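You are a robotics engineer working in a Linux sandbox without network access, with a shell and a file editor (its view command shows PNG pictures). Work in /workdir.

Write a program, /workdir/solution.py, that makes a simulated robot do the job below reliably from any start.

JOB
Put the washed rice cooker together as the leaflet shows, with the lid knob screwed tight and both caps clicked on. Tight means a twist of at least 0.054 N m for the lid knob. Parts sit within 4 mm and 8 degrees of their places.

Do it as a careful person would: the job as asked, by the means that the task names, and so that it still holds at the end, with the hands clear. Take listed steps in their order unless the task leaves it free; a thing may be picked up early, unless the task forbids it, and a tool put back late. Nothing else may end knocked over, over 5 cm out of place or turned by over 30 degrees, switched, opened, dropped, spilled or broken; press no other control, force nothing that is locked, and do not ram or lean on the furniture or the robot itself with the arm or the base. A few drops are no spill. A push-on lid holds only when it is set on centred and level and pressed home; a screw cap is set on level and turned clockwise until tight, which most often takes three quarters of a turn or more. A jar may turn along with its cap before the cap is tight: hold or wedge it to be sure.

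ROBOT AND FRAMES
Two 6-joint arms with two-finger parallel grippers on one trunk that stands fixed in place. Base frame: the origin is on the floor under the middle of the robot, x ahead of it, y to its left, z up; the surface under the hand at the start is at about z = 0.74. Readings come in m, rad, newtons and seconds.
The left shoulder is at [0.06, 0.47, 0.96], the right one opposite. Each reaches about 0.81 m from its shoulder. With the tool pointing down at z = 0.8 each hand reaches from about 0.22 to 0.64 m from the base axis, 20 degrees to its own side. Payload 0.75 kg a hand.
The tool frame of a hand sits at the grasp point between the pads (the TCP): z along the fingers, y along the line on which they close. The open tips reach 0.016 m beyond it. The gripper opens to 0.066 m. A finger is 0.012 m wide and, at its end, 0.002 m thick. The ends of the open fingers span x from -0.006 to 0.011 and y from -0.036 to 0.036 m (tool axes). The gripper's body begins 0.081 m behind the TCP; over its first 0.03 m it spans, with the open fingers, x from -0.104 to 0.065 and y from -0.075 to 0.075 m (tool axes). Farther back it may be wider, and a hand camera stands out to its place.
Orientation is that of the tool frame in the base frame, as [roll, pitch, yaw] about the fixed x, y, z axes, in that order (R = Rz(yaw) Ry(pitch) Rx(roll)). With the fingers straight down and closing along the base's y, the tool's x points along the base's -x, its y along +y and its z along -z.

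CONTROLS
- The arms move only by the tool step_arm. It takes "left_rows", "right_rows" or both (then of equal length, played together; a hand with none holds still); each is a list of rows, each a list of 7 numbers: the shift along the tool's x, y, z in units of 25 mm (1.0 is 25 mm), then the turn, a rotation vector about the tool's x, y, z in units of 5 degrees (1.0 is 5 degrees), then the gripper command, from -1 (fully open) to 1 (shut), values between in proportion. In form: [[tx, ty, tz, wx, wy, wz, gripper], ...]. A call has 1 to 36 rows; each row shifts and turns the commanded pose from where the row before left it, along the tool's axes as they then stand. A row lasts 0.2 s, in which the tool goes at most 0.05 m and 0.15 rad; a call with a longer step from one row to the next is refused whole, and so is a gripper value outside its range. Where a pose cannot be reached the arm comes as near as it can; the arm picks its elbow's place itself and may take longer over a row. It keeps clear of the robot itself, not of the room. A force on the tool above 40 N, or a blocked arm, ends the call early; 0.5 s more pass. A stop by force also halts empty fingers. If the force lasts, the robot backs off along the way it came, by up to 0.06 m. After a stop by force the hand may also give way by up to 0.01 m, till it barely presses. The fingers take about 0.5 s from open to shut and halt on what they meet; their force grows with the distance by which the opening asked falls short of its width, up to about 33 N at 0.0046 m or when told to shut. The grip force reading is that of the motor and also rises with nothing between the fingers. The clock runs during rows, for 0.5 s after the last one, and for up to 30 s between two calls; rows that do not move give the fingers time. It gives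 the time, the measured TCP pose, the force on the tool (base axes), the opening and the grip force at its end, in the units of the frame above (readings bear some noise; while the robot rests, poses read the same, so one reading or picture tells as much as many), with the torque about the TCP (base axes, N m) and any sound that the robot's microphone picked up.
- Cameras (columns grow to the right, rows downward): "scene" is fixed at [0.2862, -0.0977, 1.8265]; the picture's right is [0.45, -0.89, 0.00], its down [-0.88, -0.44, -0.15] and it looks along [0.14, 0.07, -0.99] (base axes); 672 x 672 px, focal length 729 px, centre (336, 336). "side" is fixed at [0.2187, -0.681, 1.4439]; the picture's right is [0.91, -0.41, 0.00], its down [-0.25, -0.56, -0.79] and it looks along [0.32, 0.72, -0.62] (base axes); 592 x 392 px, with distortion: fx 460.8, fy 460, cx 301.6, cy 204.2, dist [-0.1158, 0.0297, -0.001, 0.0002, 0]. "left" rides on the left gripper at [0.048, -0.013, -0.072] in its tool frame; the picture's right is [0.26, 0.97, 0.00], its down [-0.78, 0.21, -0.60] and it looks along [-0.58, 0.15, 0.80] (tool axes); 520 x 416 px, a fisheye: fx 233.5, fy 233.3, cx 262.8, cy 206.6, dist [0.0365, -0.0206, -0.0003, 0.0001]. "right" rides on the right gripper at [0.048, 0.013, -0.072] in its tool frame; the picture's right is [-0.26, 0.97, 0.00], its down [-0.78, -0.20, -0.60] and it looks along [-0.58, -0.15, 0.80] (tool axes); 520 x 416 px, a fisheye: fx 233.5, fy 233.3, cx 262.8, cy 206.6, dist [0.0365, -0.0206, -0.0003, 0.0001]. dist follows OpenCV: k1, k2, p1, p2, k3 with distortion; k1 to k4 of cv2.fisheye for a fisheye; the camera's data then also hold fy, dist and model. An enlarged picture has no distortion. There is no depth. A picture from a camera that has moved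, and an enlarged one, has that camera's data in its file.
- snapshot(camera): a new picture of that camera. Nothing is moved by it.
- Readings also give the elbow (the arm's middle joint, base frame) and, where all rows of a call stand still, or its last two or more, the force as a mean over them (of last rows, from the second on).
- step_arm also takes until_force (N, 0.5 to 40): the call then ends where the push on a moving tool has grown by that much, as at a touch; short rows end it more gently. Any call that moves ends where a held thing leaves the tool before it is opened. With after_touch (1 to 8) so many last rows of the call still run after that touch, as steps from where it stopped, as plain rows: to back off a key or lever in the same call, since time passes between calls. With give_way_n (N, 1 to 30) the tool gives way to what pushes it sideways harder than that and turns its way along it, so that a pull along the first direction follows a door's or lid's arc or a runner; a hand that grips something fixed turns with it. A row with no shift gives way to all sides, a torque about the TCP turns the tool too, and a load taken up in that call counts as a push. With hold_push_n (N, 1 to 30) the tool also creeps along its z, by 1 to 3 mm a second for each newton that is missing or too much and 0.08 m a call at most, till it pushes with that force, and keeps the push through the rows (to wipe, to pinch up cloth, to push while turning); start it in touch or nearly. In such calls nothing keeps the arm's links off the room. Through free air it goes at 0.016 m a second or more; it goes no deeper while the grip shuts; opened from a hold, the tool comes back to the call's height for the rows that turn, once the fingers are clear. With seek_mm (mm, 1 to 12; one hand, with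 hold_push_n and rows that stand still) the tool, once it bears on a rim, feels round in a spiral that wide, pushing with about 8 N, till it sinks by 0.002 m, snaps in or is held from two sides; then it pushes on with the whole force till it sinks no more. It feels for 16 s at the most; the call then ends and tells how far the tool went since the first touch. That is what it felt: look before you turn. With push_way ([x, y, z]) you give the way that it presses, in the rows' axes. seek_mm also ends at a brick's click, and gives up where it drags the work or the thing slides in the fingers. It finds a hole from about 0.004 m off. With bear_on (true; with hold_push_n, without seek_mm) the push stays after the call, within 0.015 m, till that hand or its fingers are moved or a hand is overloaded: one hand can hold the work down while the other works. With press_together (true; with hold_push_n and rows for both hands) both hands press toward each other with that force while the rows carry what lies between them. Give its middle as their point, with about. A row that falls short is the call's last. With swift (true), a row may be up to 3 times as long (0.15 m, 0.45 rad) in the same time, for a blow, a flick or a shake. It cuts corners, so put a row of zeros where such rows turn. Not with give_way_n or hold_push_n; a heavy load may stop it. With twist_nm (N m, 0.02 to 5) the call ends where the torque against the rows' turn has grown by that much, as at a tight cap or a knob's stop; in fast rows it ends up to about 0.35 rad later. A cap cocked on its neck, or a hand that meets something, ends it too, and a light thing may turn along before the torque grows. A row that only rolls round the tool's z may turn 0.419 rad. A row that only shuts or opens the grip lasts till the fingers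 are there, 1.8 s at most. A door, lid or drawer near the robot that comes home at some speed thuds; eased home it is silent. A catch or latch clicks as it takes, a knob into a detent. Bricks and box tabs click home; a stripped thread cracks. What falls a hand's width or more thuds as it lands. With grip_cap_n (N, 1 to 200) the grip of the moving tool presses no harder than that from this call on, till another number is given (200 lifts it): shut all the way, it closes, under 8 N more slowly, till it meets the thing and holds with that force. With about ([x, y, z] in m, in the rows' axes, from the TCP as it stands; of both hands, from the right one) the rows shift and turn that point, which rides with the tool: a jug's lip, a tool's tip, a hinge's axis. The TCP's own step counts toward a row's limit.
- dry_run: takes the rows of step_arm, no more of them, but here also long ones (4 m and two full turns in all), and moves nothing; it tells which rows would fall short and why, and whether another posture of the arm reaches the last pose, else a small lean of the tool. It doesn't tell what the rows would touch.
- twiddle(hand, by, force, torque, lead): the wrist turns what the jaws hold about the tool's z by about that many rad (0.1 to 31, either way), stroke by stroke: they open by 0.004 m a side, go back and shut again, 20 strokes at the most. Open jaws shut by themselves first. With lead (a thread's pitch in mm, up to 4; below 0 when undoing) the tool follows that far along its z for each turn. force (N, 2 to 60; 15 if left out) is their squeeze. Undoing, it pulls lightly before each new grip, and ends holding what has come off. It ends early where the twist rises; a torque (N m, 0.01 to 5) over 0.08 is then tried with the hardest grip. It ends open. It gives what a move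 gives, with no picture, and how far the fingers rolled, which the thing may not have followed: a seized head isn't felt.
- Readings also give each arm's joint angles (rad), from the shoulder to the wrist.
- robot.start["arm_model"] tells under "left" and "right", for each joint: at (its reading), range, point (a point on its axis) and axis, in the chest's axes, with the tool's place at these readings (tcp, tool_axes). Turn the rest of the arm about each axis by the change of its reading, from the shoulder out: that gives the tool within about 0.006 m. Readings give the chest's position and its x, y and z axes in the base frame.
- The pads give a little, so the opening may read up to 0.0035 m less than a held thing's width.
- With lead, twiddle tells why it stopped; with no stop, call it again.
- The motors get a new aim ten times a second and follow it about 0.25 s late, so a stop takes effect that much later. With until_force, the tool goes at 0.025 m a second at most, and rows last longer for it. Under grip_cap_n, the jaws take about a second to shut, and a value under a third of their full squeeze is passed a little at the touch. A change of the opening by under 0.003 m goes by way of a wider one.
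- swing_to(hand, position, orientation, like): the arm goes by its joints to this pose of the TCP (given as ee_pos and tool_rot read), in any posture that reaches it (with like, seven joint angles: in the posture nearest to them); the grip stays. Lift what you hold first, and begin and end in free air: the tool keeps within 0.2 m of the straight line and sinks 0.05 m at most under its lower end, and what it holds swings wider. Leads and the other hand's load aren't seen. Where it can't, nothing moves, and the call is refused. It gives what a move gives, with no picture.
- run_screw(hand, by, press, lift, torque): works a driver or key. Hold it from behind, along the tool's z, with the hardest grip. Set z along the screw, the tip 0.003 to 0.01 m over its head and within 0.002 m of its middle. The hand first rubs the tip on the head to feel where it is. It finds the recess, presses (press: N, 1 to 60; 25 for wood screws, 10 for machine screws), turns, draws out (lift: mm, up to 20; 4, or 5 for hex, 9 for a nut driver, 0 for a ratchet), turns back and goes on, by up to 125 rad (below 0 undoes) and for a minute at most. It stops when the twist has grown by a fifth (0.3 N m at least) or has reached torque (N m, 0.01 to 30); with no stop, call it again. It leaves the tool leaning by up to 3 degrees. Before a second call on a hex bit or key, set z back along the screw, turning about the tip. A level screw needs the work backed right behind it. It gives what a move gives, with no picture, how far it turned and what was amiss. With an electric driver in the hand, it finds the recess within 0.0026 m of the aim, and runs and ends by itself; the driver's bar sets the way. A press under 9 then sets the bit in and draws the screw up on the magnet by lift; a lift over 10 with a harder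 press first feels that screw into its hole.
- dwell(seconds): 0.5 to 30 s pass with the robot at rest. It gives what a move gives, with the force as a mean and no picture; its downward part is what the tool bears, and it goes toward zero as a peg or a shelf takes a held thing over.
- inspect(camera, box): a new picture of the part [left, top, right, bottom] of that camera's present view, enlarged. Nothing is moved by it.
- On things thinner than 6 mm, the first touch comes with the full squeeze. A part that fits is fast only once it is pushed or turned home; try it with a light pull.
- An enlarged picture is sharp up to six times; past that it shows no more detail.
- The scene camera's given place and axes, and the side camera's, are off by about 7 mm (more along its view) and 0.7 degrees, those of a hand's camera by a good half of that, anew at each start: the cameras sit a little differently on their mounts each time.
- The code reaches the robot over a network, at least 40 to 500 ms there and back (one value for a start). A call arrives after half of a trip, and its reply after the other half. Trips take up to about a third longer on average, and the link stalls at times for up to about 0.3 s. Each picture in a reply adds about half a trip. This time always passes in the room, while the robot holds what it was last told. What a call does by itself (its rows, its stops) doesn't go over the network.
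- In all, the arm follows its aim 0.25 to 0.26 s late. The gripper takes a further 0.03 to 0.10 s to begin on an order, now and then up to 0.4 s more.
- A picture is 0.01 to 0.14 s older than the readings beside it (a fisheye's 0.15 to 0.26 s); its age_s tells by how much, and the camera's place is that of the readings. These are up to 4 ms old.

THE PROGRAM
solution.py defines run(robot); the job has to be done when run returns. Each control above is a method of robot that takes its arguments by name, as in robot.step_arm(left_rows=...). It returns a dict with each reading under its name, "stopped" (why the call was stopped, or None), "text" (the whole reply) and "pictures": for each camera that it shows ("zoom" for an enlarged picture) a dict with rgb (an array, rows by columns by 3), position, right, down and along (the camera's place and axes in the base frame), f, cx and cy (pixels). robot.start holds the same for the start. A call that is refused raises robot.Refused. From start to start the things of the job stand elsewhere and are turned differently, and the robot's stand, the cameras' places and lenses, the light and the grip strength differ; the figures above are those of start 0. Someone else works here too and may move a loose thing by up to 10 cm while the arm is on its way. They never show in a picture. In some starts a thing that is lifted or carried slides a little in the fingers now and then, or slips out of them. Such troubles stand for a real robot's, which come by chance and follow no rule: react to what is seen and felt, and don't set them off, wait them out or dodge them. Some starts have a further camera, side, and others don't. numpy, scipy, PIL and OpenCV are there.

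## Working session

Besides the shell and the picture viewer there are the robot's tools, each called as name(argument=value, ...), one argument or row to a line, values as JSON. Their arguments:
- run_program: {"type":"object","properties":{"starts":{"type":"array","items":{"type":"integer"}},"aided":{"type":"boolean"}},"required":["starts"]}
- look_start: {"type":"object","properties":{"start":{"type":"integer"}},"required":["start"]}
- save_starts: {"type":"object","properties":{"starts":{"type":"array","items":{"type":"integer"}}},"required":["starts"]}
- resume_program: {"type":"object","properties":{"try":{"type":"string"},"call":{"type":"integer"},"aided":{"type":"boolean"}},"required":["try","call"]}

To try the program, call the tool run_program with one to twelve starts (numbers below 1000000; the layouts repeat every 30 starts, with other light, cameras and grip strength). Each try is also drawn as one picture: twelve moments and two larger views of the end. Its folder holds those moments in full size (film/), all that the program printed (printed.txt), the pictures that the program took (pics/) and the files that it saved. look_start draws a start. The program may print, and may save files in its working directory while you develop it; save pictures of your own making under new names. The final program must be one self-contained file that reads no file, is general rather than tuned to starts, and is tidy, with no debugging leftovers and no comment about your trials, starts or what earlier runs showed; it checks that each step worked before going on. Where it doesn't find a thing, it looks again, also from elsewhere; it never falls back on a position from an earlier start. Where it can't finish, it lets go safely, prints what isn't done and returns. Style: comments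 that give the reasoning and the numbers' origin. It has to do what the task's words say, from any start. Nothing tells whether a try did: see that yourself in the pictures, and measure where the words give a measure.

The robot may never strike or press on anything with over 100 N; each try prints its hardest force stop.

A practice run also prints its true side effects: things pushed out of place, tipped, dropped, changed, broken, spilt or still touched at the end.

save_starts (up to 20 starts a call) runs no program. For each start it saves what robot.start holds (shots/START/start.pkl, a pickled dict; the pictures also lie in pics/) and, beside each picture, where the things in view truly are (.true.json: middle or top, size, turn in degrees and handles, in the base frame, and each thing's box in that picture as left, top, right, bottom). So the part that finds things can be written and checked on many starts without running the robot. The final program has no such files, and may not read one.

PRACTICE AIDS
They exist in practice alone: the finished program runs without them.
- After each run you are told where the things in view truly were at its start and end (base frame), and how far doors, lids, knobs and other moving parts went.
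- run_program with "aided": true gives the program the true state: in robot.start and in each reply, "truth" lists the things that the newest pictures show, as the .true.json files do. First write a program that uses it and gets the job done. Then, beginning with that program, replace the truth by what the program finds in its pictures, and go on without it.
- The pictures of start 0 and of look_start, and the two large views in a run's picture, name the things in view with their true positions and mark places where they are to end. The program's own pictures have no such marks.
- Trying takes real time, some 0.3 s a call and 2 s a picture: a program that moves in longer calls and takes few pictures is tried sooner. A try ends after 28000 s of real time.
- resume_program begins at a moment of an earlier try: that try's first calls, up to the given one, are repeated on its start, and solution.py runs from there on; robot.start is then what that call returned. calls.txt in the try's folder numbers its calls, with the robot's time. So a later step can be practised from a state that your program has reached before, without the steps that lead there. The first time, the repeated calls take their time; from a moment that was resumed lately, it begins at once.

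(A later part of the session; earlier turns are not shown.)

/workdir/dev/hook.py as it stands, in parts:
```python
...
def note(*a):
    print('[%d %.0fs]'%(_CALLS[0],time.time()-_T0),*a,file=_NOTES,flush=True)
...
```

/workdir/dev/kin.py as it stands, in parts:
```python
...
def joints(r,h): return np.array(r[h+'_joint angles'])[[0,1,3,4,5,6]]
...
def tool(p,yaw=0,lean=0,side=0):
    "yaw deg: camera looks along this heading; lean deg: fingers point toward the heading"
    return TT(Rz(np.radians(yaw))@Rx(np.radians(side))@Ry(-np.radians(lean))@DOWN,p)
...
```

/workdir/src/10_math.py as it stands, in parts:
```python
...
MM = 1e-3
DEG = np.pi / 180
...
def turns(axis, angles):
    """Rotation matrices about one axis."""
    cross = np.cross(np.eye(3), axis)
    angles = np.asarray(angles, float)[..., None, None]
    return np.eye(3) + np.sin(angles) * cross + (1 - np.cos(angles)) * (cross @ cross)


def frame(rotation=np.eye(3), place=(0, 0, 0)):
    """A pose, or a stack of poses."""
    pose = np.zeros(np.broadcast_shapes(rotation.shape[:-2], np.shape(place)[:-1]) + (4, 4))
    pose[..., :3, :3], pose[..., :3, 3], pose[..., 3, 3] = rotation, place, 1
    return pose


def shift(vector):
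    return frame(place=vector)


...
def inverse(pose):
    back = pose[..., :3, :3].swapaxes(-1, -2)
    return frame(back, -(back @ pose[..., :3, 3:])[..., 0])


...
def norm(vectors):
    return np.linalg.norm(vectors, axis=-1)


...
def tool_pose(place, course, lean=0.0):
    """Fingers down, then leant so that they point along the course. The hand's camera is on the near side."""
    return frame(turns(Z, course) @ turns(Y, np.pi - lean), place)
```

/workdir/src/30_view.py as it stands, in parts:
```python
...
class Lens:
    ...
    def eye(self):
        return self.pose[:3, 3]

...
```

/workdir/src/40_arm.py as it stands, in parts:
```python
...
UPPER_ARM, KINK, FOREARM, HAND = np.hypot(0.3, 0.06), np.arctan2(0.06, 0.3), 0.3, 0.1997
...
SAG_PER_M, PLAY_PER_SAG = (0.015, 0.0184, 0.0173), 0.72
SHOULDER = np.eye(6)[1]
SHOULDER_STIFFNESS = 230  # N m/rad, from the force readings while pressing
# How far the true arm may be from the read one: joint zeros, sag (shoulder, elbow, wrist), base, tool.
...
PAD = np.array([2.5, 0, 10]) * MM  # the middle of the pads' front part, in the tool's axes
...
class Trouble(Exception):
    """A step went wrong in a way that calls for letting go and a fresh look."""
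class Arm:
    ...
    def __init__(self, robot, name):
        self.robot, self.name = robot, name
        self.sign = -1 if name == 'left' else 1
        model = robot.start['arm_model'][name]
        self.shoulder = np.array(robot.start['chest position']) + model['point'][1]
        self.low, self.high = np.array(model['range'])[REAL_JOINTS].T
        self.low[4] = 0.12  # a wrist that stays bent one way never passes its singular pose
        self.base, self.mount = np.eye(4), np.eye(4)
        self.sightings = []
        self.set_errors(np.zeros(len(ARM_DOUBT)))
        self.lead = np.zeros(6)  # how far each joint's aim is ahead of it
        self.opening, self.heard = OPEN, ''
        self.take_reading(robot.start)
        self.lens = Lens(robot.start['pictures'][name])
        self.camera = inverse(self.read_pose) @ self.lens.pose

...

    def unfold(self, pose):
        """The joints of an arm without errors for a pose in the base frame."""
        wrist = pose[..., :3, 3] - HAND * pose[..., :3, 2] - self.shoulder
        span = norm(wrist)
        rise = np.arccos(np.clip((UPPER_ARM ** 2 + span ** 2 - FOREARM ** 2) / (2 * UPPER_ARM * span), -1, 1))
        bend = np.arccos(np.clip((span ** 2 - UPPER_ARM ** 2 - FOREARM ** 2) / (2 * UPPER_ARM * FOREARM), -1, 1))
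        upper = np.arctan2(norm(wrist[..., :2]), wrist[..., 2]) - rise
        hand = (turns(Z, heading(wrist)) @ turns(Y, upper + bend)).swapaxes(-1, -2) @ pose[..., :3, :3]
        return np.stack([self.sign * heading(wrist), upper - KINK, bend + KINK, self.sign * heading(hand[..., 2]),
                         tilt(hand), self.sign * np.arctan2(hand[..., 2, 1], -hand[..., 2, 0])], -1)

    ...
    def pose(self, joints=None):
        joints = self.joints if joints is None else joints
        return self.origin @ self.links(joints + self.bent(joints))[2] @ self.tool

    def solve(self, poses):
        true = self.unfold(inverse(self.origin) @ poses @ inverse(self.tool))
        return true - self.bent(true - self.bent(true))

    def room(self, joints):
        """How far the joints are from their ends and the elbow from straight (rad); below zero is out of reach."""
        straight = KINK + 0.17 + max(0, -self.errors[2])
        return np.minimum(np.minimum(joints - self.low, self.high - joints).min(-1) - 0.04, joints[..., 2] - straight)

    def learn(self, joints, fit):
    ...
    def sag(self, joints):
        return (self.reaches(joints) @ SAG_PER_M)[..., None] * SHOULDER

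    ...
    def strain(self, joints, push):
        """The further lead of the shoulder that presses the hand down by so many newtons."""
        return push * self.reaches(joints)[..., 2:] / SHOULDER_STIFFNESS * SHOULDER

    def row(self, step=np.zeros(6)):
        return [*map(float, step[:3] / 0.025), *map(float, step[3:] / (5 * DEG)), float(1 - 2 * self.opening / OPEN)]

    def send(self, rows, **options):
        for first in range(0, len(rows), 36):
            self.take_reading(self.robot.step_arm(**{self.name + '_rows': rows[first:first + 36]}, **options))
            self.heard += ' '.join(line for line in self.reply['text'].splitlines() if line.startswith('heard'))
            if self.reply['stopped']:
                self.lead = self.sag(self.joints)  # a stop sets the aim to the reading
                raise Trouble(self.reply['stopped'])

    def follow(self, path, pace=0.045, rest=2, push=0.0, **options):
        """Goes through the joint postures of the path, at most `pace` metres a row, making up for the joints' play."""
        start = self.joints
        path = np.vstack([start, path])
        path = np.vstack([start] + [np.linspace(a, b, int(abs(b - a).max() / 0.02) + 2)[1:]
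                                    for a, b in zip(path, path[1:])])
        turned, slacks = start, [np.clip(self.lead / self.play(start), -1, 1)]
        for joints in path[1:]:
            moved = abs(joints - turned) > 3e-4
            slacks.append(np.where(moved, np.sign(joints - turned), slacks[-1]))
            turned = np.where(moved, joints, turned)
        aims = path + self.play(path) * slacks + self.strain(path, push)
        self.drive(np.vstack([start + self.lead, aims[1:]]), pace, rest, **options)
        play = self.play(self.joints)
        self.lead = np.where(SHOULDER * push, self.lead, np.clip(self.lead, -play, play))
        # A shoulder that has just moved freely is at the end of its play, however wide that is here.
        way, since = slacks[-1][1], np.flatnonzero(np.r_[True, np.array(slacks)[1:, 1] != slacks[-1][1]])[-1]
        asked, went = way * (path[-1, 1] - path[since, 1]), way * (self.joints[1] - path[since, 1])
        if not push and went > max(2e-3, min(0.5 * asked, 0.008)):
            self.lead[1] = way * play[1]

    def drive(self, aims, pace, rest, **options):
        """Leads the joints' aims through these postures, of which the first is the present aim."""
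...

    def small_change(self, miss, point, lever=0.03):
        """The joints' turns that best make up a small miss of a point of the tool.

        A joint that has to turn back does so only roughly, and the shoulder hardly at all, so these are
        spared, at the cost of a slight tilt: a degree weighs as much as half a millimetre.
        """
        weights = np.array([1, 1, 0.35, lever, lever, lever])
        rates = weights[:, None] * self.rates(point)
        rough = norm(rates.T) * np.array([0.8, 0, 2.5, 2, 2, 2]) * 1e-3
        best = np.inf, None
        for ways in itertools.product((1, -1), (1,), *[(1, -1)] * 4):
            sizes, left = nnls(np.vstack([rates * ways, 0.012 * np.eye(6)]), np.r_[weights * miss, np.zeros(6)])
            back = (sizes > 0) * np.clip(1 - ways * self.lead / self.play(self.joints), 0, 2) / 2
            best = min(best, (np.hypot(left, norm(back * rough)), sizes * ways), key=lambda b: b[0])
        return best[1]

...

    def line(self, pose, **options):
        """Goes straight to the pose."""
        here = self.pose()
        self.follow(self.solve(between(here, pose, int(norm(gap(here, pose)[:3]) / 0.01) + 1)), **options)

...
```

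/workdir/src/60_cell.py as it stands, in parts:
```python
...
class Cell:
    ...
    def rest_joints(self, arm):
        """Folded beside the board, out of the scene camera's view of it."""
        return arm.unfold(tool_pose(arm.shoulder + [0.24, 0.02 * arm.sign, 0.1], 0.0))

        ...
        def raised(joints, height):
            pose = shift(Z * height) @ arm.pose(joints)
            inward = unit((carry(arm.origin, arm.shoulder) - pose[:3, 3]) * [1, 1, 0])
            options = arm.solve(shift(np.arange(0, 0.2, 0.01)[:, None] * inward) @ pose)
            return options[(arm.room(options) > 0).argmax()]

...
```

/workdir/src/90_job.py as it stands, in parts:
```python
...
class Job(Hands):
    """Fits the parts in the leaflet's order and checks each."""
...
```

```bash
cd /workdir && cat src/80_hands.py src/90_job.py
```

```text
# ---------------------------------------------------------------- handling parts

KNOB_HOLD = 17.5 * MM  # high on the knob, so that the fingers pass over the vent and its cap


def sizes(shifts, angles):
    return np.r_[np.array(shifts) * MM, np.array(angles) * DEG]


class Hands(Survey):
    """Takes parts, sets them down, presses and turns them."""

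    def hand_views(self, arm, point, radius, wide=False, load=None):
        """An enlarged picture of a ball, and the whole picture if that is asked for or the ball is too near."""
        close = arm.close_view(point, radius)
        wide = wide or not close or radius > 0.6 * norm(point - arm.eye_pose()[:3, 3])
        views = [view for view in (close, wide and arm.view()) if view]
        for view in views:
            view.screens += self.screens(point, load and load.name) + ([(load.shape, view.tool @ load.pose)] if load else [])
        return views

    def sight_part(self, arm, part, loose):
        """Finds a part anew with the camera of the hand that is over it. A loose one may lean or stand at another height."""
        views = self.hand_views(arm, part.centre, part.radius + 0.014)
        spread = sizes([3, 3, 2 if loose else 0.6], [5 if loose else 0.4] * 2 + [0.1 if part.order > 2 else 6])
        spread = doubts(part.pose, frame(part.pose[:3, :3], part.centre) if part.order > 2 and tilt(part.pose) < 1 else
                        shift(part.centre), spread)
        fit = locate(views, part.shape, [part.pose], spread, 0.008, level=True)
        note('look', part.name, round(fit.score, 2), fit.count, gap(part.pose, fit.pose) * 1e3); mark(views, part.shape, fit.pose)
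        if fit.score < SEEN:
            raise Trouble(f'the {part.name} is not where it should be')
        part.pose = fit.pose

    def widest(self, part, tool, width, least):
        """The widest opening around a part that leaves the fingers room."""
        openings = np.minimum(width + np.linspace(WIDE_GAP, least, 5), OPEN)
        free = np.array([clearance(tool[None], hand_balls(o), self.obstacles(part.name), 2.5 * MM)[0] for o in openings])
        return openings[(free > free[-1] - 0.3 * MM).argmax()]

    def come_over(self, arm, tool, load=None):
        for other in self.arms:
            if other is not arm:
                self.park(other)
        self.travel(arm, arm.solve(tool), load, pace=0.03 if load else 0.045)

    def take(self, part, move):
        """Lifts a part and gives it as it sits in the hand; None if a close look calls for another grasp."""
        arm, planned = move.arm, part.pose
        TAG[0] = 'pick'
        arm.opening = self.widest(part, move.pick, move.width, TIGHT_GAP)
        self.come_over(arm, backed(move.pick, 0.04))
        self.sight_part(arm, part, loose=not part.lies_flat)
        tool = part.pose @ move.grasp
        free = clearance(tool[None], hand_balls(move.width + TIGHT_GAP), self.obstacles(part.name))[0]
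        if norm(gap(planned, part.pose)[3:]) > 12 * DEG or arm.room(arm.solve(tool)) < -0.03 or free < -1.5 * MM:
            return None
        miss = arm.lower(tool, PAD, 0.5 * MM, within=1.2 * MM, way=way_out(tool))
        note('pick miss', miss * 1e3)
        arm.grip(move.width)
        st(arm, 'shut')
        # Shutting centres the part between the pads and turns it square to them.
        off = gap(shift(PAD), inverse(tool) @ arm.pose() @ shift(PAD)) * [1, 0, 1, 0, 1, 0]
        held = part.at(inverse(move.grasp @ nudged(shift(PAD), off) @ shift(-PAD)))
        self.in_hand = arm, held, part.pose
        sunk = part.name == 'paddle' or norm(part.centre[:2] - self.home(part)[:2, 3]) < 0.02
        arm.line(raised(arm.pose(), max(0.03, sunk * part.depth + 0.015)), pace=0.012)
        st(arm, 'lifted')
        arm.check_hold(move.width)
        return held

    def sight_held(self, views, held):
        """Finds how the part sits in the fingers: it may have slid between the pads, or turned about their line."""
        view = views[-1] if held.radius > 0.05 else views[0]
        pads = view.tool @ shift(PAD)

        def fit_from(dx, dz, angle):
            pose = pads @ frame(turns(Y, angle * DEG), [dx * MM, 0, dz * MM]) @ shift(-PAD) @ held.pose
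            spread = doubts(pose, pads, sizes([1.5, 0.4, 1.5], [2, 5, 2]))
            fit = refine([view], held.shape, pose, spread, (20, 14, 9, 6, 4, 3))
            return fit.score - 0.03 * bool(dx or dz or angle), fit

        fits = [fit_from(*start) for start in itertools.product((0, -4, 4), (0, -4, 4), (0, -10, 10))]
        if max(worth for worth, _ in fits) < 0.35:
            fits += [fit_from(*start) for start in itertools.product((-9, -4, 0, 4, 9), (-9, 0, 5, 10), (-32, -20, 0, 20, 32))]
        fit = max(fits, key=lambda f: f[0])[1]
        note('held', round(fits[0][1].score, 2), round(fit.score, 2), fit.count, gap(held.pose, inverse(view.tool) @ fit.pose) * 1e3); mark([view], held.shape, fit.pose)
        if fit.score < SEEN:
            raise Trouble(f'the {held.name} sits askew in the fingers')
        held.pose = inverse(view.tool) @ fit.pose
        for view in views:
            view.screens[-1] = (held.shape, view.tool @ held.pose)

    def sight_base(self, views, part):
        """How far the thing that will carry the part is seen from where it should be, as this arm has it."""
        base = self.things[part.base]
        wobble = 3 if part.name == 'paddle' else 0.5  # the holder hangs loosely on its tongue
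        spread = sizes([2, 2, 1], [wobble, wobble, 0.01 if base.order > 2 else 1.5])
        fit = refine(views, base.shape, base.pose, doubts(base.pose, shift(base.centre), spread), (14, 9, 6, 4, 3))
        note('base', base.name, round(fit.score, 2), fit.count, gap(base.pose, fit.pose) * 1e3); mark(views, base.shape, fit.pose)
        if fit.score < SEEN and base.order <= 2:  # the round ones are mostly hidden by what goes into them
            raise Trouble(f'the {base.name} is not where it should be')
        return fit.pose @ inverse(base.pose) if fit.score > SEEN else np.eye(4)

    def put(self, part, move, held):
        """Brings the held part over its goal, looks at both, and lets it down."""
        arm, goal = move.arm, move.goal
        fitting = norm((goal - self.home(part))[:3, 3]) < 0.01
        depth = part.depth * fitting
        TAG[0] = 'put'
        arm.heard = ''
        self.come_over(arm, raised(goal @ inverse(held.pose), depth + 0.028), held)
        for _ in range(3):
            arm.check_hold(move.width)
            arm.lower(goal @ inverse(held.pose), held.pose[:3, 3], depth + 0.014, within=3 * MM)
            views = self.hand_views(arm, carry(arm.pose() @ held.pose, held.middle * [1, 1, 0.3]), part.radius + 0.025, fitting, held)
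            self.sight_held(views, held)
            aim = upright(self.sight_base(views, part) @ goal, depth) if fitting else goal
            tool = aim @ inverse(held.pose)
            if arm.room(arm.solve(raised(tool, depth))) < -0.1:
                raise Trouble(f'the {part.name} has turned too far in the fingers')
            if self.seat(arm, tool, held.pose[:3, 3], depth):
                break
            arm.line(raised(tool, depth + 0.028), pace=0.012)
        else:
            raise Trouble(f'the {part.name} would not go in')
        part.pose, part.lies_flat = goal @ inverse(aim) @ upright(arm.pose() @ held.pose, 0) if fitting else goal, not fitting
        part.pose[2, 3] = goal[2, 3]
        self.let_go(arm, part, move.width)
        TAG[0] = 'after'
        self.sight_part(arm, part, loose=fitting)

    def seat(self, arm, goal, foot, depth):
        """Lets a part down. Where it meets a rim, it feels around under a light push till it drops in."""
        miss = arm.lower(goal, foot, depth + 1.5 * MM, within=0.6 * MM)
        note('hover', miss * 1e3)
        aside, halts, last = np.zeros(2), 0, np.inf
        while halts < 24:
            miss = arm.miss(goal, foot)
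            note('  feel', miss[:3] * 1e3, halts, 'Fz', arm.reply[arm.name + '_contact_force'][2])
            height = -miss[2]
            inside = height < depth - 2.5 * MM
            if height < 1.2 * MM or (height < 2.5 * MM and halts > 1):
                return True
            if height > last - 0.5 * MM:
                halts += 1  # turns of the golden angle cover a disc evenly
                aside = 0.5 * MM * np.sqrt(max(halts - 2, 0)) * turns(Z, 2.4 * halts)[:2, 0]
            elif inside and halts:
                aside, halts = -miss[:2], 0
            last = min(last, height)
            miss[:3] = np.r_[miss[:2] + aside, -min(height, 5 * MM) * inside]
            arm.bear(arm.small_change(miss, foot), push=1.5 if inside else 3)
        return False

    def let_go(self, arm, part, width):
        arm.bear(push=-1.5)
        arm.set_fingers(self.widest(part, arm.pose(), width, DROP_GAP))
        self.in_hand = None
        st(arm, 'open')
        arm.line(backed(arm.pose(), 0.04), pace=0.012)

    def press(self, cap, pushes):
        """Presses on a cap with the shut fingertips, harder and harder till it snaps. Tells whether it did."""
        # The tips reach 7.7 mm below the pads' middle. A press nearer to the cooker's axis is less apt to tip it.
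        spot = (-3 * np.sign(cap.home[0, 3]) * (cap.order == 2), 0, cap.high[2] / MM + 7.7)
        presser = Part(cap.name, cap.shape, cap.base, (0, 0, 0), 0, 1, [(spot, axis, 0, 0) for axis in around(12)])
        place = self.home(cap)
        place[2, 3] += 1.4 * MM  # so high a cap stands until it snaps
        moves = cheapest([station(self.arms, presser, place, 0.02)] * 2, self.obstacles(cap.name), most=1)
        if not moves:
            return False
        arm, tool = moves[0].arm, moves[0].pick
        note('press', desc(moves[0]))
        TAG[0] = 'press'
        arm.opening, arm.heard = 0.004, ''
        self.come_over(arm, raised(tool, 0.03))
        arm.lower(tool, PAD, 1.5 * MM, within=1.2 * MM)
        for push in pushes:
            arm.bear(arm.small_change(arm.miss(tool, PAD) * [1, 1, 0, 1, 1, 1], PAD), push=push)
            note('push', push, arm.miss(tool, PAD) * 1e3); st(arm)
            if 'snap' in arm.heard or arm.miss(tool, PAD)[2] > 6 * MM:  # so low, the cooker tips or the tips slid off
                break
        arm.line(raised(arm.pose(), 0.04), pace=0.006)
        return 'snap' in arm.heard

    def sweep(self, point):
        """The arm and the poses of the widest stroke about a point, anticlockwise and 3 degrees apart.

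        The knob is too far off for a hand that points straight down, so the hand leans and swings round it.
        """
        best = -np.inf, None, None
        for arm, lean in itertools.product(self.arms, np.arange(20, 66, 5) * DEG):
            courses = heading(point - carry(arm.origin, arm.shoulder)) + np.arange(-60, 61, 3) * DEG
            tools = tool_pose(point, courses, lean) @ shift(-PAD)
            able = np.minimum(*[arm.room(arm.solve(raised(tools, height))) for height in (0, 0.02)]) > 0.1
            able &= clearance(tools, hand_balls(0.044), self.obstacles('lid knob', 'lid', 'vent cap')) > 0.008
            first, last = np.flatnonzero(np.r_[True, ~able[:21]])[-1], 20 + np.flatnonzero(np.r_[~able[20:], True])[0]
            if (last - first) * 3 * DEG - 0.6 * lean > best[0] and last - first > 3:
                best = (last - first) * 3 * DEG - 0.6 * lean, arm, tools[first:last]
        if best[1] is None:
            raise Trouble('the knob is out of reach')
        return best[1:]

    def turn_knob(self, axis, angle, push):
        """Turns the knob about an upright axis, stroke by stroke, pressing it down. Gives how far the hand turned it."""
        point = axis + Z * KNOB_HOLD
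        arm, tools = self.sweep(point)
        span = (len(tools) - 1) * 3 * DEG
        strokes = int(np.ceil(abs(angle) / span))
        middle = shift(-point) @ nudged(tools[0], np.r_[0, 0, 0, Z * 0]) 
        middle = spin(Z * span / 2) @ middle
        path = frame(turns(Z, np.linspace(-0.5, 0.5, len(tools)) * angle / strokes), point) @ middle
        note('strokes', arm.name, strokes, angle / strokes / DEG, 'lean', 180 - tilt(path[0]) / DEG)
        arm.opening, turned = 0.044, 0.0
        self.come_over(arm, raised(path[0], 0.03))
        for stroke in range(strokes):
            if stroke:
                arm.follow(arm.solve(raised(path[::-1], 3 * MM)))
            miss = arm.lower(path[0], PAD, 1 * MM, within=1.5 * MM)
            arm.grip(0.032)
            arm.bear(push=push)
            st(arm, 'push')
            before = arm.pose()
            arm.follow(arm.solve(raised(path[1:], -miss[2])), pace=0.024 if abs(angle) > 0.5 else 0.006, push=push)
            st(arm, 'turn')
            turned += gap(before, arm.pose())[5]
            arm.follow([arm.joints])
            arm.set_fingers(0.044)
        arm.line(raised(arm.pose(), 0.03), pace=0.012)
        return turned


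# ---------------------------------------------------------------- the job

THREAD = 1080 * DEG  # the knob starts 3 mm above its seat and sinks 1 mm a turn


class Job(Hands):
    """Fits the parts in the leaflet's order and checks each."""

    def __init__(self, robot):
        super().__init__(robot)
        self.fast = set()  # the caps that have snapped, and the knob once it is tight
        self.wound = 0.0  # how far the knob has been screwed on

    def bring_home(self, part):
        """Makes the next move that the part needs."""
        goal = raised(self.home(part), part.proud)
        if part.name == 'lid':
            goal = goal @ spin(Z * 3 * DEG)  # the knob will drag it round by about as much
        moves = plan(self.arms, part, self.obstacles(part.name), goal)
        if part.name == 'vent cap' and (not moves or moves[-1].cost > VENT_LIMIT) and abs(self.lid_turn()) < 0.5:
            return self.screw(self.handy_turn(part))
        if not moves:
            raise Trouble(f'no way to take the {part.name} to its place')
        note('=====', part.name, *[desc(m) for m in moves])
        try:
            held = self.take(part, moves[0])
            if held:
                self.put(part, moves[0], held)
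                if 'snap' in moves[0].arm.heard:
                    self.fast.add(part.name)
        except Trouble:
            part.shun(moves[0].row)
            raise

    def lid_turn(self):
        return wrap(heading(self.things['lid'].pose[:3, 0]) - heading(self.things['cooker'].pose[:3, 0]))

    def handy_turn(self, cap):
        """Behind the knob the vent may be out of reach. This is the turn of the lid that brings it best to hand."""
        lid, costs = self.things['lid'], {}
        for angle in np.array([-60, 60, -90, 90, -120, 120]) * DEG:
            turned = lid.at(lid.pose @ spin(Z * (angle - self.lid_turn())))
            goal = raised(turned.pose @ inverse(lid.home) @ cap.home, cap.proud)
            moves = plan(self.arms, cap, self.obstacles(cap.name, 'lid') + [turned], goal)
            costs[angle] = sum(move.cost + MOVE_COST for move in moves) + abs(angle) if moves else np.inf
        note('handy', costs)
        return min(costs, key=costs.get)

    def screw(self, wanted=0.0):
        """Screws the knob tight, and leaves the lid centred and at the wanted turn.

        The lid is held by nothing but its friction under the hand's push, so it turns along as soon as the twist
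        passes that friction's. This shows that the knob is tight and keeps the thread from harm.
        """
        lid, knob, cooker = (self.things[name] for name in ('lid', 'lid knob', 'cooker'))
        TAG[0] = 'screw'
        self.sight_lid()
        aside, proven = np.zeros(3), False
        for _ in range(16):
            before, off_centre = self.lid_turn(), (lid.pose - cooker.pose)[:3, 3] * [1, 1, 0]
            off = wrap(before - wanted)
            if proven and abs(off) < (10 if wanted else 3) * DEG and (wanted or norm(off_centre) < 2 * MM):
                return
            if knob.name not in self.fast:
                angle, push = -np.clip(max(THREAD - self.wound + 5 * DEG, (self.wound - THREAD) / 2), 15 * DEG, 330 * DEG), 6
            elif off > 4 * DEG:
                angle, push = -off, 10
            else:  # back, with no push, to a little beyond its place, so that the last turn is a tightening one
                angle, push = 8 * DEG - off, 0
            axis = np.r_[cooker.pose[:2, 3], knob.home[2, 3]] + aside
            turned = self.turn_knob(axis, angle, push)
            self.sight_lid()
            followed = wrap(self.lid_turn() - before - turned / 2) + turned / 2
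            self.wound -= turned - followed
            note('TURNED', np.array([turned, followed, self.wound, self.lid_turn()]) / DEG, 'centre', (lid.pose - cooker.pose)[:2, 3] * 1e3); tr(self)
            proven = angle < 0 and push > 6 and followed / turned > 0.6
            if followed / turned > 0.6 or -followed > 4 * DEG - 0.02 * turned:
                self.fast.add(knob.name)
            else:
                self.fast.discard(knob.name)
            aside = np.clip(aside - 0.5 * (lid.pose - cooker.pose)[:3, 3] * [1, 1, 0], -3 * MM, 3 * MM)
        raise Trouble('the knob would not come tight with the lid in place')

    def fit(self, part):
        """Goes on with a part until it is in its place and fast. Tells whether it is."""
        for _ in range(10):
            try:
                if part.pose is None:
                    self.find(part)
                if not self.seated(part):
                    self.fast.discard(part.name)
                    self.bring_home(part)
                    continue
                self.settle(part)
                if part.name == 'lid knob' and part.name not in self.fast:
                    self.screw()
                if part.name.endswith('cap') and part.name not in self.fast and self.press(part, (4, 7, 10, 13, 16)):
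                    self.fast.add(part.name)
                if part.name == 'vent cap' and abs(self.lid_turn()) > 4 * DEG:
                    self.screw()
                return True
            except Trouble as trouble:
                print(f'{part.name}: {trouble}; looking again'); note('TROUBLE', trouble)
                self.recover()
                part.pose = None
        return False

    def recover(self):
        """Sets down what a hand still holds where it came from, and frees both hands."""
        if self.in_hand:
            arm, held, origin = self.in_hand
            self.in_hand = None
            try:
                arm.check_hold(arm.width)
                tool = origin @ inverse(held.pose)
                arm.line(raised(arm.pose(), 0.02), pace=0.012)
                self.come_over(arm, raised(tool, held.depth + 0.02), held)
                arm.lower(tool, PAD, 1.5 * MM)
            except Trouble:
                pass
        for arm in self.arms:
            for _ in range(3):
                try:
                    if not self.parked(arm):
                        arm.set_fingers(arm.width + 0.008)
                        arm.line(backed(arm.pose(), 0.04), pace=0.012)
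                        self.park(arm)
                    break
                except Trouble:
                    pass
```

```bash
cd /workdir && cat exp/e15.py; cat exp/e13.py; cat dev/hook.py; cat dev/build.py
```

```text
import os
def nudge(self,change,push=None,gain=0.8,c=0.5,park=0.008,wig=False,rest=2):
    play=self.play(self.joints);ways=np.where(abs(change)>3e-4,np.sign(change),self.ways)
    cs=np.array([0.8,1,c,c,c,c])
    aim=self.aim+gain*change+cs*play*(ways-self.ways)
    old=self.aim.copy()
    if change[1]>3e-4:
        aim[1]=old[1]+change[1]+self.parked_by;self.parked_by=0
    else:
        aim[1]=old[1]-(park-self.parked_by);self.parked_by=park
    self.drive(np.array([old,aim]),0.008,0 if wig else rest)
    if wig: self.send([self.row(np.r_[0,0,0,0,0,w*0.015]) for w in (1,-2,1)]+[self.row()]*rest)
    self.aim,self.ways=aim,ways;self.lead=np.clip(self.lead,-play,play)
def small(self,miss,point,lever,shoulder):
    W=np.array([1,1,0.35,lever,lever,lever]);J=W[:,None]*self.rates(point)
    def sol(use):
        reg=np.array([.012,.012 if use else 1e3,.012,.012,.012,.012])
        return np.linalg.lstsq(np.vstack([J,np.diag(reg)]),np.r_[W*miss,np.zeros(6)],rcond=None)[0]
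    d=sol(shoulder)
    return d if d[1]>=0 else sol(False)
def lower2(self,goal,point,height,within,log,**k):
    self.aim=self.joints+self.lead;self.ways=np.sign(self.lead);self.parked_by=0
    for it in range(12):
        miss=self.miss(goal,point);above,aside=-miss[2]-height,miss[:3]*[1,1,0];log.append(np.r_[aside[:2],above])
        if abs(above)<1.5*MM and norm(aside)<within: break
        miss[:3]=aside-Z*(min(0.6*above,0.03) if above>4*MM else above)
        nudge(self,small(self,miss,point,0.03+4*np.clip(above,0,0.02),above>4*MM),**k)
def experiment(robot):
    c=Job(robot);a=c.arms[0];var=int(os.getcwd().split('start')[-1])%4
    for b in c.arms: b.follow([c.rest_joints(b)])
    rng=np.random.default_rng(1);res=[]
    for rep in range(7):
      for el,reach in ((0.8,0.715),(1.1,0.68),(1.5,0.61)):
        goal=tool_pose(a.shoulder+turns(Z,0.0)@np.array([reach,0,-0.04])+rng.normal(0,0.003,3),rng.normal(0,0.3),0.75)
        top=raised(goal,0.028)@shift(rng.normal(0,0.0015,3));q=a.solve(top)
        a.follow([q-0.025*SHOULDER,q],pace=0.03);log=[]
        if var==0:
            f=a.follow
            def g(*x,**k):
                f(*x,**k);m=a.miss(goal,PAD);log.append(np.r_[m[:2],-m[2]])
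            a.follow=g;log.append(np.zeros(3));a.lower(goal,PAD,0,within=0.5*MM);a.follow=f
            a.aim=a.joints+a.lead;a.ways=np.sign(a.lead);a.parked_by=0
        else: lower2(a,goal,PAD,0,0.5*MM,log,**[0,dict(),dict(c=0.,gain=0.7,park=0),dict(wig=True,c=0.2)][var])
        log=np.array(log)*1e3;m0=a.miss(goal,PAD)
        if var==0: a.bear(a.small_change(m0*[1,1,0,1,1,1]-np.r_[0,0,4*MM,0,0,0],PAD))
        else: nudge(a,small(a,m0*[1,1,0,1,1,1]-np.r_[0,0,4*MM,0,0,0],PAD,0.03,False),gain=1,**[0,dict(),dict(c=0.,park=0),dict(wig=True,c=0.2)][var])
        m=a.miss(goal,PAD)*1e3
        note('el %.2f'%a.joints[2],'n',len(log)-1,'low %.1f'%log[:,2].min(),'end',log[-1],'then',m[:2],'dz %.1f'%(m[2]-m0[2]*1e3),'tilt %.1f'%(norm(m[3:])/17.4),'z',log[1:,2])
        res.append([el,len(log)-1,log[:,2].min(),norm(log[-1,:2]),norm(m[:2]),m[2]-m0[2]*1e3])
    res=np.array(res);np.set_printoptions(precision=2)
    for el in (.8,1.1,1.5): r=res[res[:,0]==el];note('VAR',var,el,'mean n,low,end,then,dz',r[:,1:].mean(0),'min low',r[:,2].min(),'sd dz',r[:,5].std())
def _find(c,part):
    for a in c.arms: c.park(a)
    c.scene_view();set_truth(c,c.robot,[part]);tr(c,part.name)
Survey.find=_find
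def experiment(robot):
    c=begin(robot);c.scene_view();set_truth(c,robot,c.parts);save_state(c,'s0.pkl')
    for i,p in enumerate(c.parts):
        ok=c.fit(p);note('FIT',p.name,ok,c.fast);tr(c,p.name);save_state(c,f's{i+1}.pkl')
        if not ok: break
    for a in c.arms: c.park(a)
import pickle,time,sys,traceback,copy
np.set_printoptions(precision=1,suppress=True,linewidth=170)
LOG=[];_T0=time.time();_NOTES=open('notes.txt','w');_CALLS=[0]
def note(*a):
    print('[%d %.0fs]'%(_CALLS[0],time.time()-_T0),*a,file=_NOTES,flush=True)
_view=Arm.view
def _v(self,box=None):
    v=_view(self,box);LOG.append(dict(kind='view',cam=self.name,n=_CALLS[0],rgb=v.rgb,lens={k:getattr(v,k) for k in('size','focal','centre','fisheye','dist','pose')},tool=v.tool,creep=v.tool[:3,3]-self.pose()[:3,3],width=self.width,joints=self.joints,tag=TAG[0]));return v
Arm.view=_v
_sview=Cell.scene_view
def _s(self,*a,**k):
    v=_sview(self,*a,**k)
    if v: LOG.append(dict(kind='view',cam='scene',n=_CALLS[0],rgb=v.rgb,lens={k:getattr(v,k) for k in('size','focal','centre','fisheye','dist','pose')},tag=TAG[0]))
    return v
Cell.scene_view=_s
TAG=['']
class Spy:
    def __init__(s,r): s.r=r;s.start=r.start;s.Refused=r.Refused;s.truth={t['name']:t for t in r.start.get('truth',[])}
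    def __getattr__(s,k):
        def f(**a):
            _CALLS[0]+=1;r=getattr(s.r,k)(**a)
            for t in r.get('truth') or []: s.truth[t['name']]=t
            if k not in('snapshot','inspect'):
                LOG.append(dict(kind=k,n=_CALLS[0],args=a,reply={x:y for x,y in r.items() if x!='pictures'},tag=TAG[0]))
                extra=[l for l in r['text'].split('\n') if not l.startswith(('stops so far','time','left_','right_','chest','left joints','right joints','stops so far'))]
                extra=[l for l in extra if l]
                if extra or r['stopped']: note('   >>',r['stopped'],'|'.join(extra)[:400])
            return r
        return f
def mark(views,shape,pose):
    for v in views:
        for e in LOG[::-1]:
            if e['kind']=='view' and e['rgb'] is v.rgb: e.setdefault('marks',[]).append(v.edges(shape,pose)[2]);break
def save_state(c,name,**more):
    plain=lambda o:{k:v for k,v in o.__dict__.items() if isinstance(v,(np.ndarray,float,int,str,set))or k=='sightings'}
    pickle.dump(dict(objs=[plain(o) for o in [c]+c.arms],things={k:t.pose for k,t in c.things.items()},flat={p.name:p.lies_flat for p in c.parts},start=START[0],more=more),open(name,'wb'))
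    note('SAVED',name,'after call',_CALLS[0])
def load_state(robot,name,cls=None):
    d=pickle.load(open(name,'rb'));now=robot.start;robot.start=START[0]=d['start']
    c=(cls or Job)(robot);robot.start=now
    for o,x in zip([c]+c.arms,d['objs']): o.__dict__.update(x)
    c.scene_lens.pose=c.scene_fix@c.scene_given;c.things.pop('unknown',0)
    c.things['stand']=Thing('stand',stand_shape());c.things['trunk']=Thing('trunk', Shape().block(cuboid(-200, 195, -700, 700, 500, 820), spacing=0))
    for k,p in d['things'].items():
        if k in c.things: c.things[k].pose=p
    for a in c.arms: a.take_reading(now)
    for p in c.parts: p.lies_flat=d.get('flat',{}).get(p.name,True)
    for a in c.arms: a.heard=''
    c.more=d['more'];return c
START=[None]
def run(robot):
    robot=Spy(robot)
    if 'arm_model' in robot.start and 'scene' in robot.start.get('pictures',{}): pickle.dump(robot.start,open('start.pkl','wb'));START[0]=robot.start
    try: experiment(robot)
    except Exception: note(traceback.format_exc())
    finally: note('end');pickle.dump(LOG,open('log2.pkl','wb'))
TN={'lid':'cooker lid','paddle':'rice paddle'}
def set_truth(c,robot,parts):
    T=robot.truth;ck=np.r_[np.array(T['rice cooker']['centre'][:2])-[-.015,.011],.75];c.things.pop('unknown',0)
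    for part in parts:
        t=T[TN.get(part.name,part.name)]
        R=turns(Z,(t['yaw']+90)*DEG);tl=t['tilt']*DEG
        if t['tilt']==90: R=R@turn((X if part.name=='paddle holder' else Y)*tl)
        elif t['tilt']>5: R=turn(Y*tl*(1 if part.name=='lid' else -1))@R
        part.pose=frame(R,np.array(t['centre'])-ck-R@part.middle);c.things[part.name]=part;part.lies_flat=t['tilt'] in(0,90) and t['centre'][2]<.80
    c.things['stand']=Thing('stand',stand_shape(),shift([-.16,-.276,0]));c.things['trunk']=Thing('trunk', Shape().block(cuboid(-200, 195, -700, 700, 500, 820), spacing=0),c.arms[0].base)
def begin(robot):
    c=Job(robot)
    for a in c.arms: a.follow([c.rest_joints(a)])
    f=c.find_cooker();note('cooker',f.score,gap(np.eye(4),f.pose)*1e3)
    for a in c.arms:
        c.calibrate(a);c.travel(a,c.rest_joints(a))
    return c

def st(a,tag=''):
    r=a.reply;T=a.pose();f=r.get(a.name+'_mean force',r[a.name+'_contact_force'])
    note(tag,'pad',carry(T,PAD)*1e3,'w %.1f gf %.0f'%(a.width*1e3,r[a.name+'_grasp_force']),'F',np.array(f),'M',np.array(r[a.name+'_ft_torque'])*100)
def desc(m):
    f=lambda T:'%d@%d'%((np.pi-tilt(T))/DEG,heading(T[:3,2])/DEG)
    return f"{m.arm.name[0].upper()}w{m.width*1e3:.0f}:{f(m.pick)}>{f(m.drop)}"
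def up(T,h): return shift(Z*h)@T

def tr(c,tag=''):
    T=c.robot.truth
    if T: note('   truth',tag,*[f"{k[:9]} {np.array(T[k]['centre'])*1e3} y{T[k]['yaw']} t{T[k]['tilt']};" for k in ([TN.get(tag,tag)] if tag else ['lid knob','cooker lid','steam basket','inner pot'])+['rice cooker'] if k in T])
import sys,glob
src=''.join(open(f).read() for f in sorted(glob.glob('/workdir/src/*.py')))
if len(sys.argv)>1: src+='\n\n'+open('/workdir/dev/hook.py').read()+open(sys.argv[1]).read()
open('/workdir/solution.py','w').write(src)
```

```bash
cd /workdir && cp -r src bak/src_035 && python3 - <<'EOF'
import re
p='src/40_arm.py';s=open(p).read()
s=s.replace("""        self.low[4] = 0.12  # a wrist that stays bent one way never passes its singular pose
""","""        self.low[4] = 0.12  # a wrist that stays bent one way never passes its singular pose
        self.low[2] = 0.51  # the straighter the elbow, the more roughly the robot follows a small step
""")
s=s.replace('''    def unfold(self, pose):
        """The joints of an arm without errors for a pose in the base frame."""
        wrist = pose[..., :3, 3] - HAND * pose[..., :3, 2] - self.shoulder
        span = norm(wrist)
''','''    def unfold(self, pose, straightest=KINK):
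        """The joints of an arm without errors for a pose in the base frame, or as near to it as that elbow allows."""
        wrist = pose[..., :3, 3] - HAND * pose[..., :3, 2] - self.shoulder
        span = np.minimum(norm(wrist), abs(UPPER_ARM + FOREARM * np.exp(1j * (straightest - KINK))))
''')
s=s.replace("""        true = self.unfold(inverse(self.origin) @ poses @ inverse(self.tool))
""","""        true = self.unfold(inverse(self.origin) @ poses @ inverse(self.tool), self.low[2] - 0.05 + self.errors[2])
""")
s=s.replace('''        """How far the joints are from their ends and the elbow from straight (rad); below zero is out of reach."""
        straight = KINK + 0.17 + max(0, -self.errors[2])
        return np.minimum(np.minimum(joints - self.low, self.high - joints).min(-1) - 0.04, joints[..., 2] - straight)
''','''        """How far the joints are from their ends (rad); below zero is out of reach."""
        return np.minimum(joints - self.low, self.high - joints).min(-1) - 0.04
''')
s=s.replace("""            if self.reply['stopped']:
                self.lead = self.sag(self.joints)  # a stop sets the aim to the reading
                raise Trouble(self.reply['stopped'])
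""","""            if self.reply['stopped'] or 'out of reach' in self.reply['text']:
                self.lead = self.sag(self.joints)  # both set the aim to the reading
                raise Trouble(self.reply['stopped'] or 'the arm fell short')
""")
s=s.replace("""        path = np.vstack([start, path])
        path = np.vstack([start] +""","""        path = np.vstack([start, np.clip(path, self.low - 0.06 * ELBOW, self.high)])
        path = np.vstack([start] +""")
s=s.replace("SHOULDER = np.eye(6)[1]\n","SHOULDER, ELBOW = np.eye(6)[1:3]\n")
a=s.index("    def small_change(");b=s.index("    def line(")
s=s[:a]+'''    def creep(self, miss, point, far=False, push=0.0, gain=1.0):
        """Adds to the joints' aims what makes up a small miss (see nudged) of a point of the tool.

        The shoulder has so much play that it serves only to come down from afar and to press by `push` newtons.
        The other joints do the rest at the cost of a slight tilt: a degree weighs as much as half a millimetre.
        """
        weights = np.array([1, 1, 0.35] + [0.1 if far else 0.03] * 3)
        rates = weights[:, None] * self.rates(point)
        for free in (1 - SHOULDER * (not far), 1 - SHOULDER):
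            change = np.linalg.lstsq(np.vstack([rates * free, 0.012 * np.eye(6)]), np.r_[weights * miss, np.zeros(6)], rcond=None)[0]
            if change[1] >= 0:
                break
        play = self.play(self.joints)
        lead = np.where(abs(change) > 3e-4, np.sign(change) * play, self.lead)
        # An idle shoulder's aim is drawn back into its play, where the robot's own unrest can't move it.
        lead[1] = (play + self.strain(self.joints, push))[1] if push or change[1] > 3e-4 else min(lead[1], play[1] - 0.008)
        step = np.where(SHOULDER, 1, gain) * change + PLAY_SHARE * (lead - self.lead)
        self.drive(self.joints + self.lead + np.outer([0, 1], step), 0.008, 0 if WIG[0] else 2)
        if WIG[0]: self.send([self.row(np.r_[0,0,0,0,0,w*WIG[0]]) for w in (1,-2,1)]+[self.row()]*2)
        self.lead = lead

    def lower(self, goal, point, height=0.0, within=0.8 * MM, way=Z):
        """Comes down along a way, in ever shorter steps, till a point of the tool is that high over its place at the goal."""
        for _ in range(12):
            miss = self.miss(goal, point)
            above, aside = -miss[2] - height, miss[:3] - way * miss[2]
            if abs(above) < 1.5 * MM and norm(aside) < within and norm(miss[3:]) < 4 * DEG:
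                break
            far = above > 4 * MM
            miss[:3] = aside - way * (min(0.6 * above, 0.03) if far else above)
            self.creep(miss, point, far, gain=0.8)
        return self.miss(goal, point)

'''+s[b:]
s=s.replace("SHOULDER_STIFFNESS = 230","PLAY_SHARE = np.array([0.8, 1, 0.5, 0.5, 0.5, 0.5])  # of the play that a small step back makes up for\nWIG=[0]\nSHOULDER_STIFFNESS = 230")
open(p,'w').write(s)
EOF
cat > exp/e16.py <<'EOF'
import os
def experiment(robot):
    c=Job(robot);a=c.arms[0];var=int(os.getcwd().split('start')[-1])%4
    for b in c.arms: b.follow([c.rest_joints(b)])
    rng=np.random.default_rng(1);res=[]
    PLAY_SHARE[2:]=[.5,.25,.2,.5][var];WIG[0]=[0,0,0.015,0.015][var]
    f=a.creep
    for rep in range(8):
      for el,reach in ((0.8,0.69),(1.1,0.655),(1.5,0.60)):
        goal=tool_pose(a.shoulder+turns(Z,0.0)@np.array([reach,0,-0.04])+rng.normal(0,0.003,3),rng.normal(0,0.2),0.75)
        top=raised(goal,0.028)@shift(rng.normal(0,0.0015,3));q=a.solve(top)
        a.follow([q-0.025*SHOULDER,q],pace=0.03);log=[np.zeros(3)]
        def g(*x,**k):
            f(*x,**k);m=a.miss(goal,PAD);log.append(np.r_[m[:2],-m[2]])
        a.creep=g;a.lower(goal,PAD,0,within=0.5*MM);a.creep=f
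        log=np.array(log)*1e3;m0=a.miss(goal,PAD)
        a.creep(m0*[1,1,0,1,1,1]-np.r_[0,0,4*MM,0,0,0],PAD)
        m=a.miss(goal,PAD)*1e3
        note('el %.2f'%a.joints[2],'n',len(log)-1,'low %.1f'%log[:,2].min(),'end',log[-1],'then',m[:2],'dz %.1f'%(m[2]-m0[2]*1e3),'tilt %.1f'%(norm(m[3:])/17.4),'z',log[1:,2])
        res.append([el,a.joints[2],len(log)-1,log[:,2].min(),norm(log[-1,:2]),abs(m[0]),abs(m[1]),m[2]-m0[2]*1e3])
    res=np.array(res);np.set_printoptions(precision=2)
    for el in (.8,1.1,1.5): r=res[res[:,0]==el];note('VAR',var,'mean el,n,low,end,rad,tan,dz',r[:,1:].mean(0),'min low %.1f'%r[:,3].min(),'sd dz %.1f'%r[:,7].std())
EOF
python3 dev/build.py exp/e16.py && python3 -c "import solution"; rm -f notes.txt
```

```text
(no output)
```

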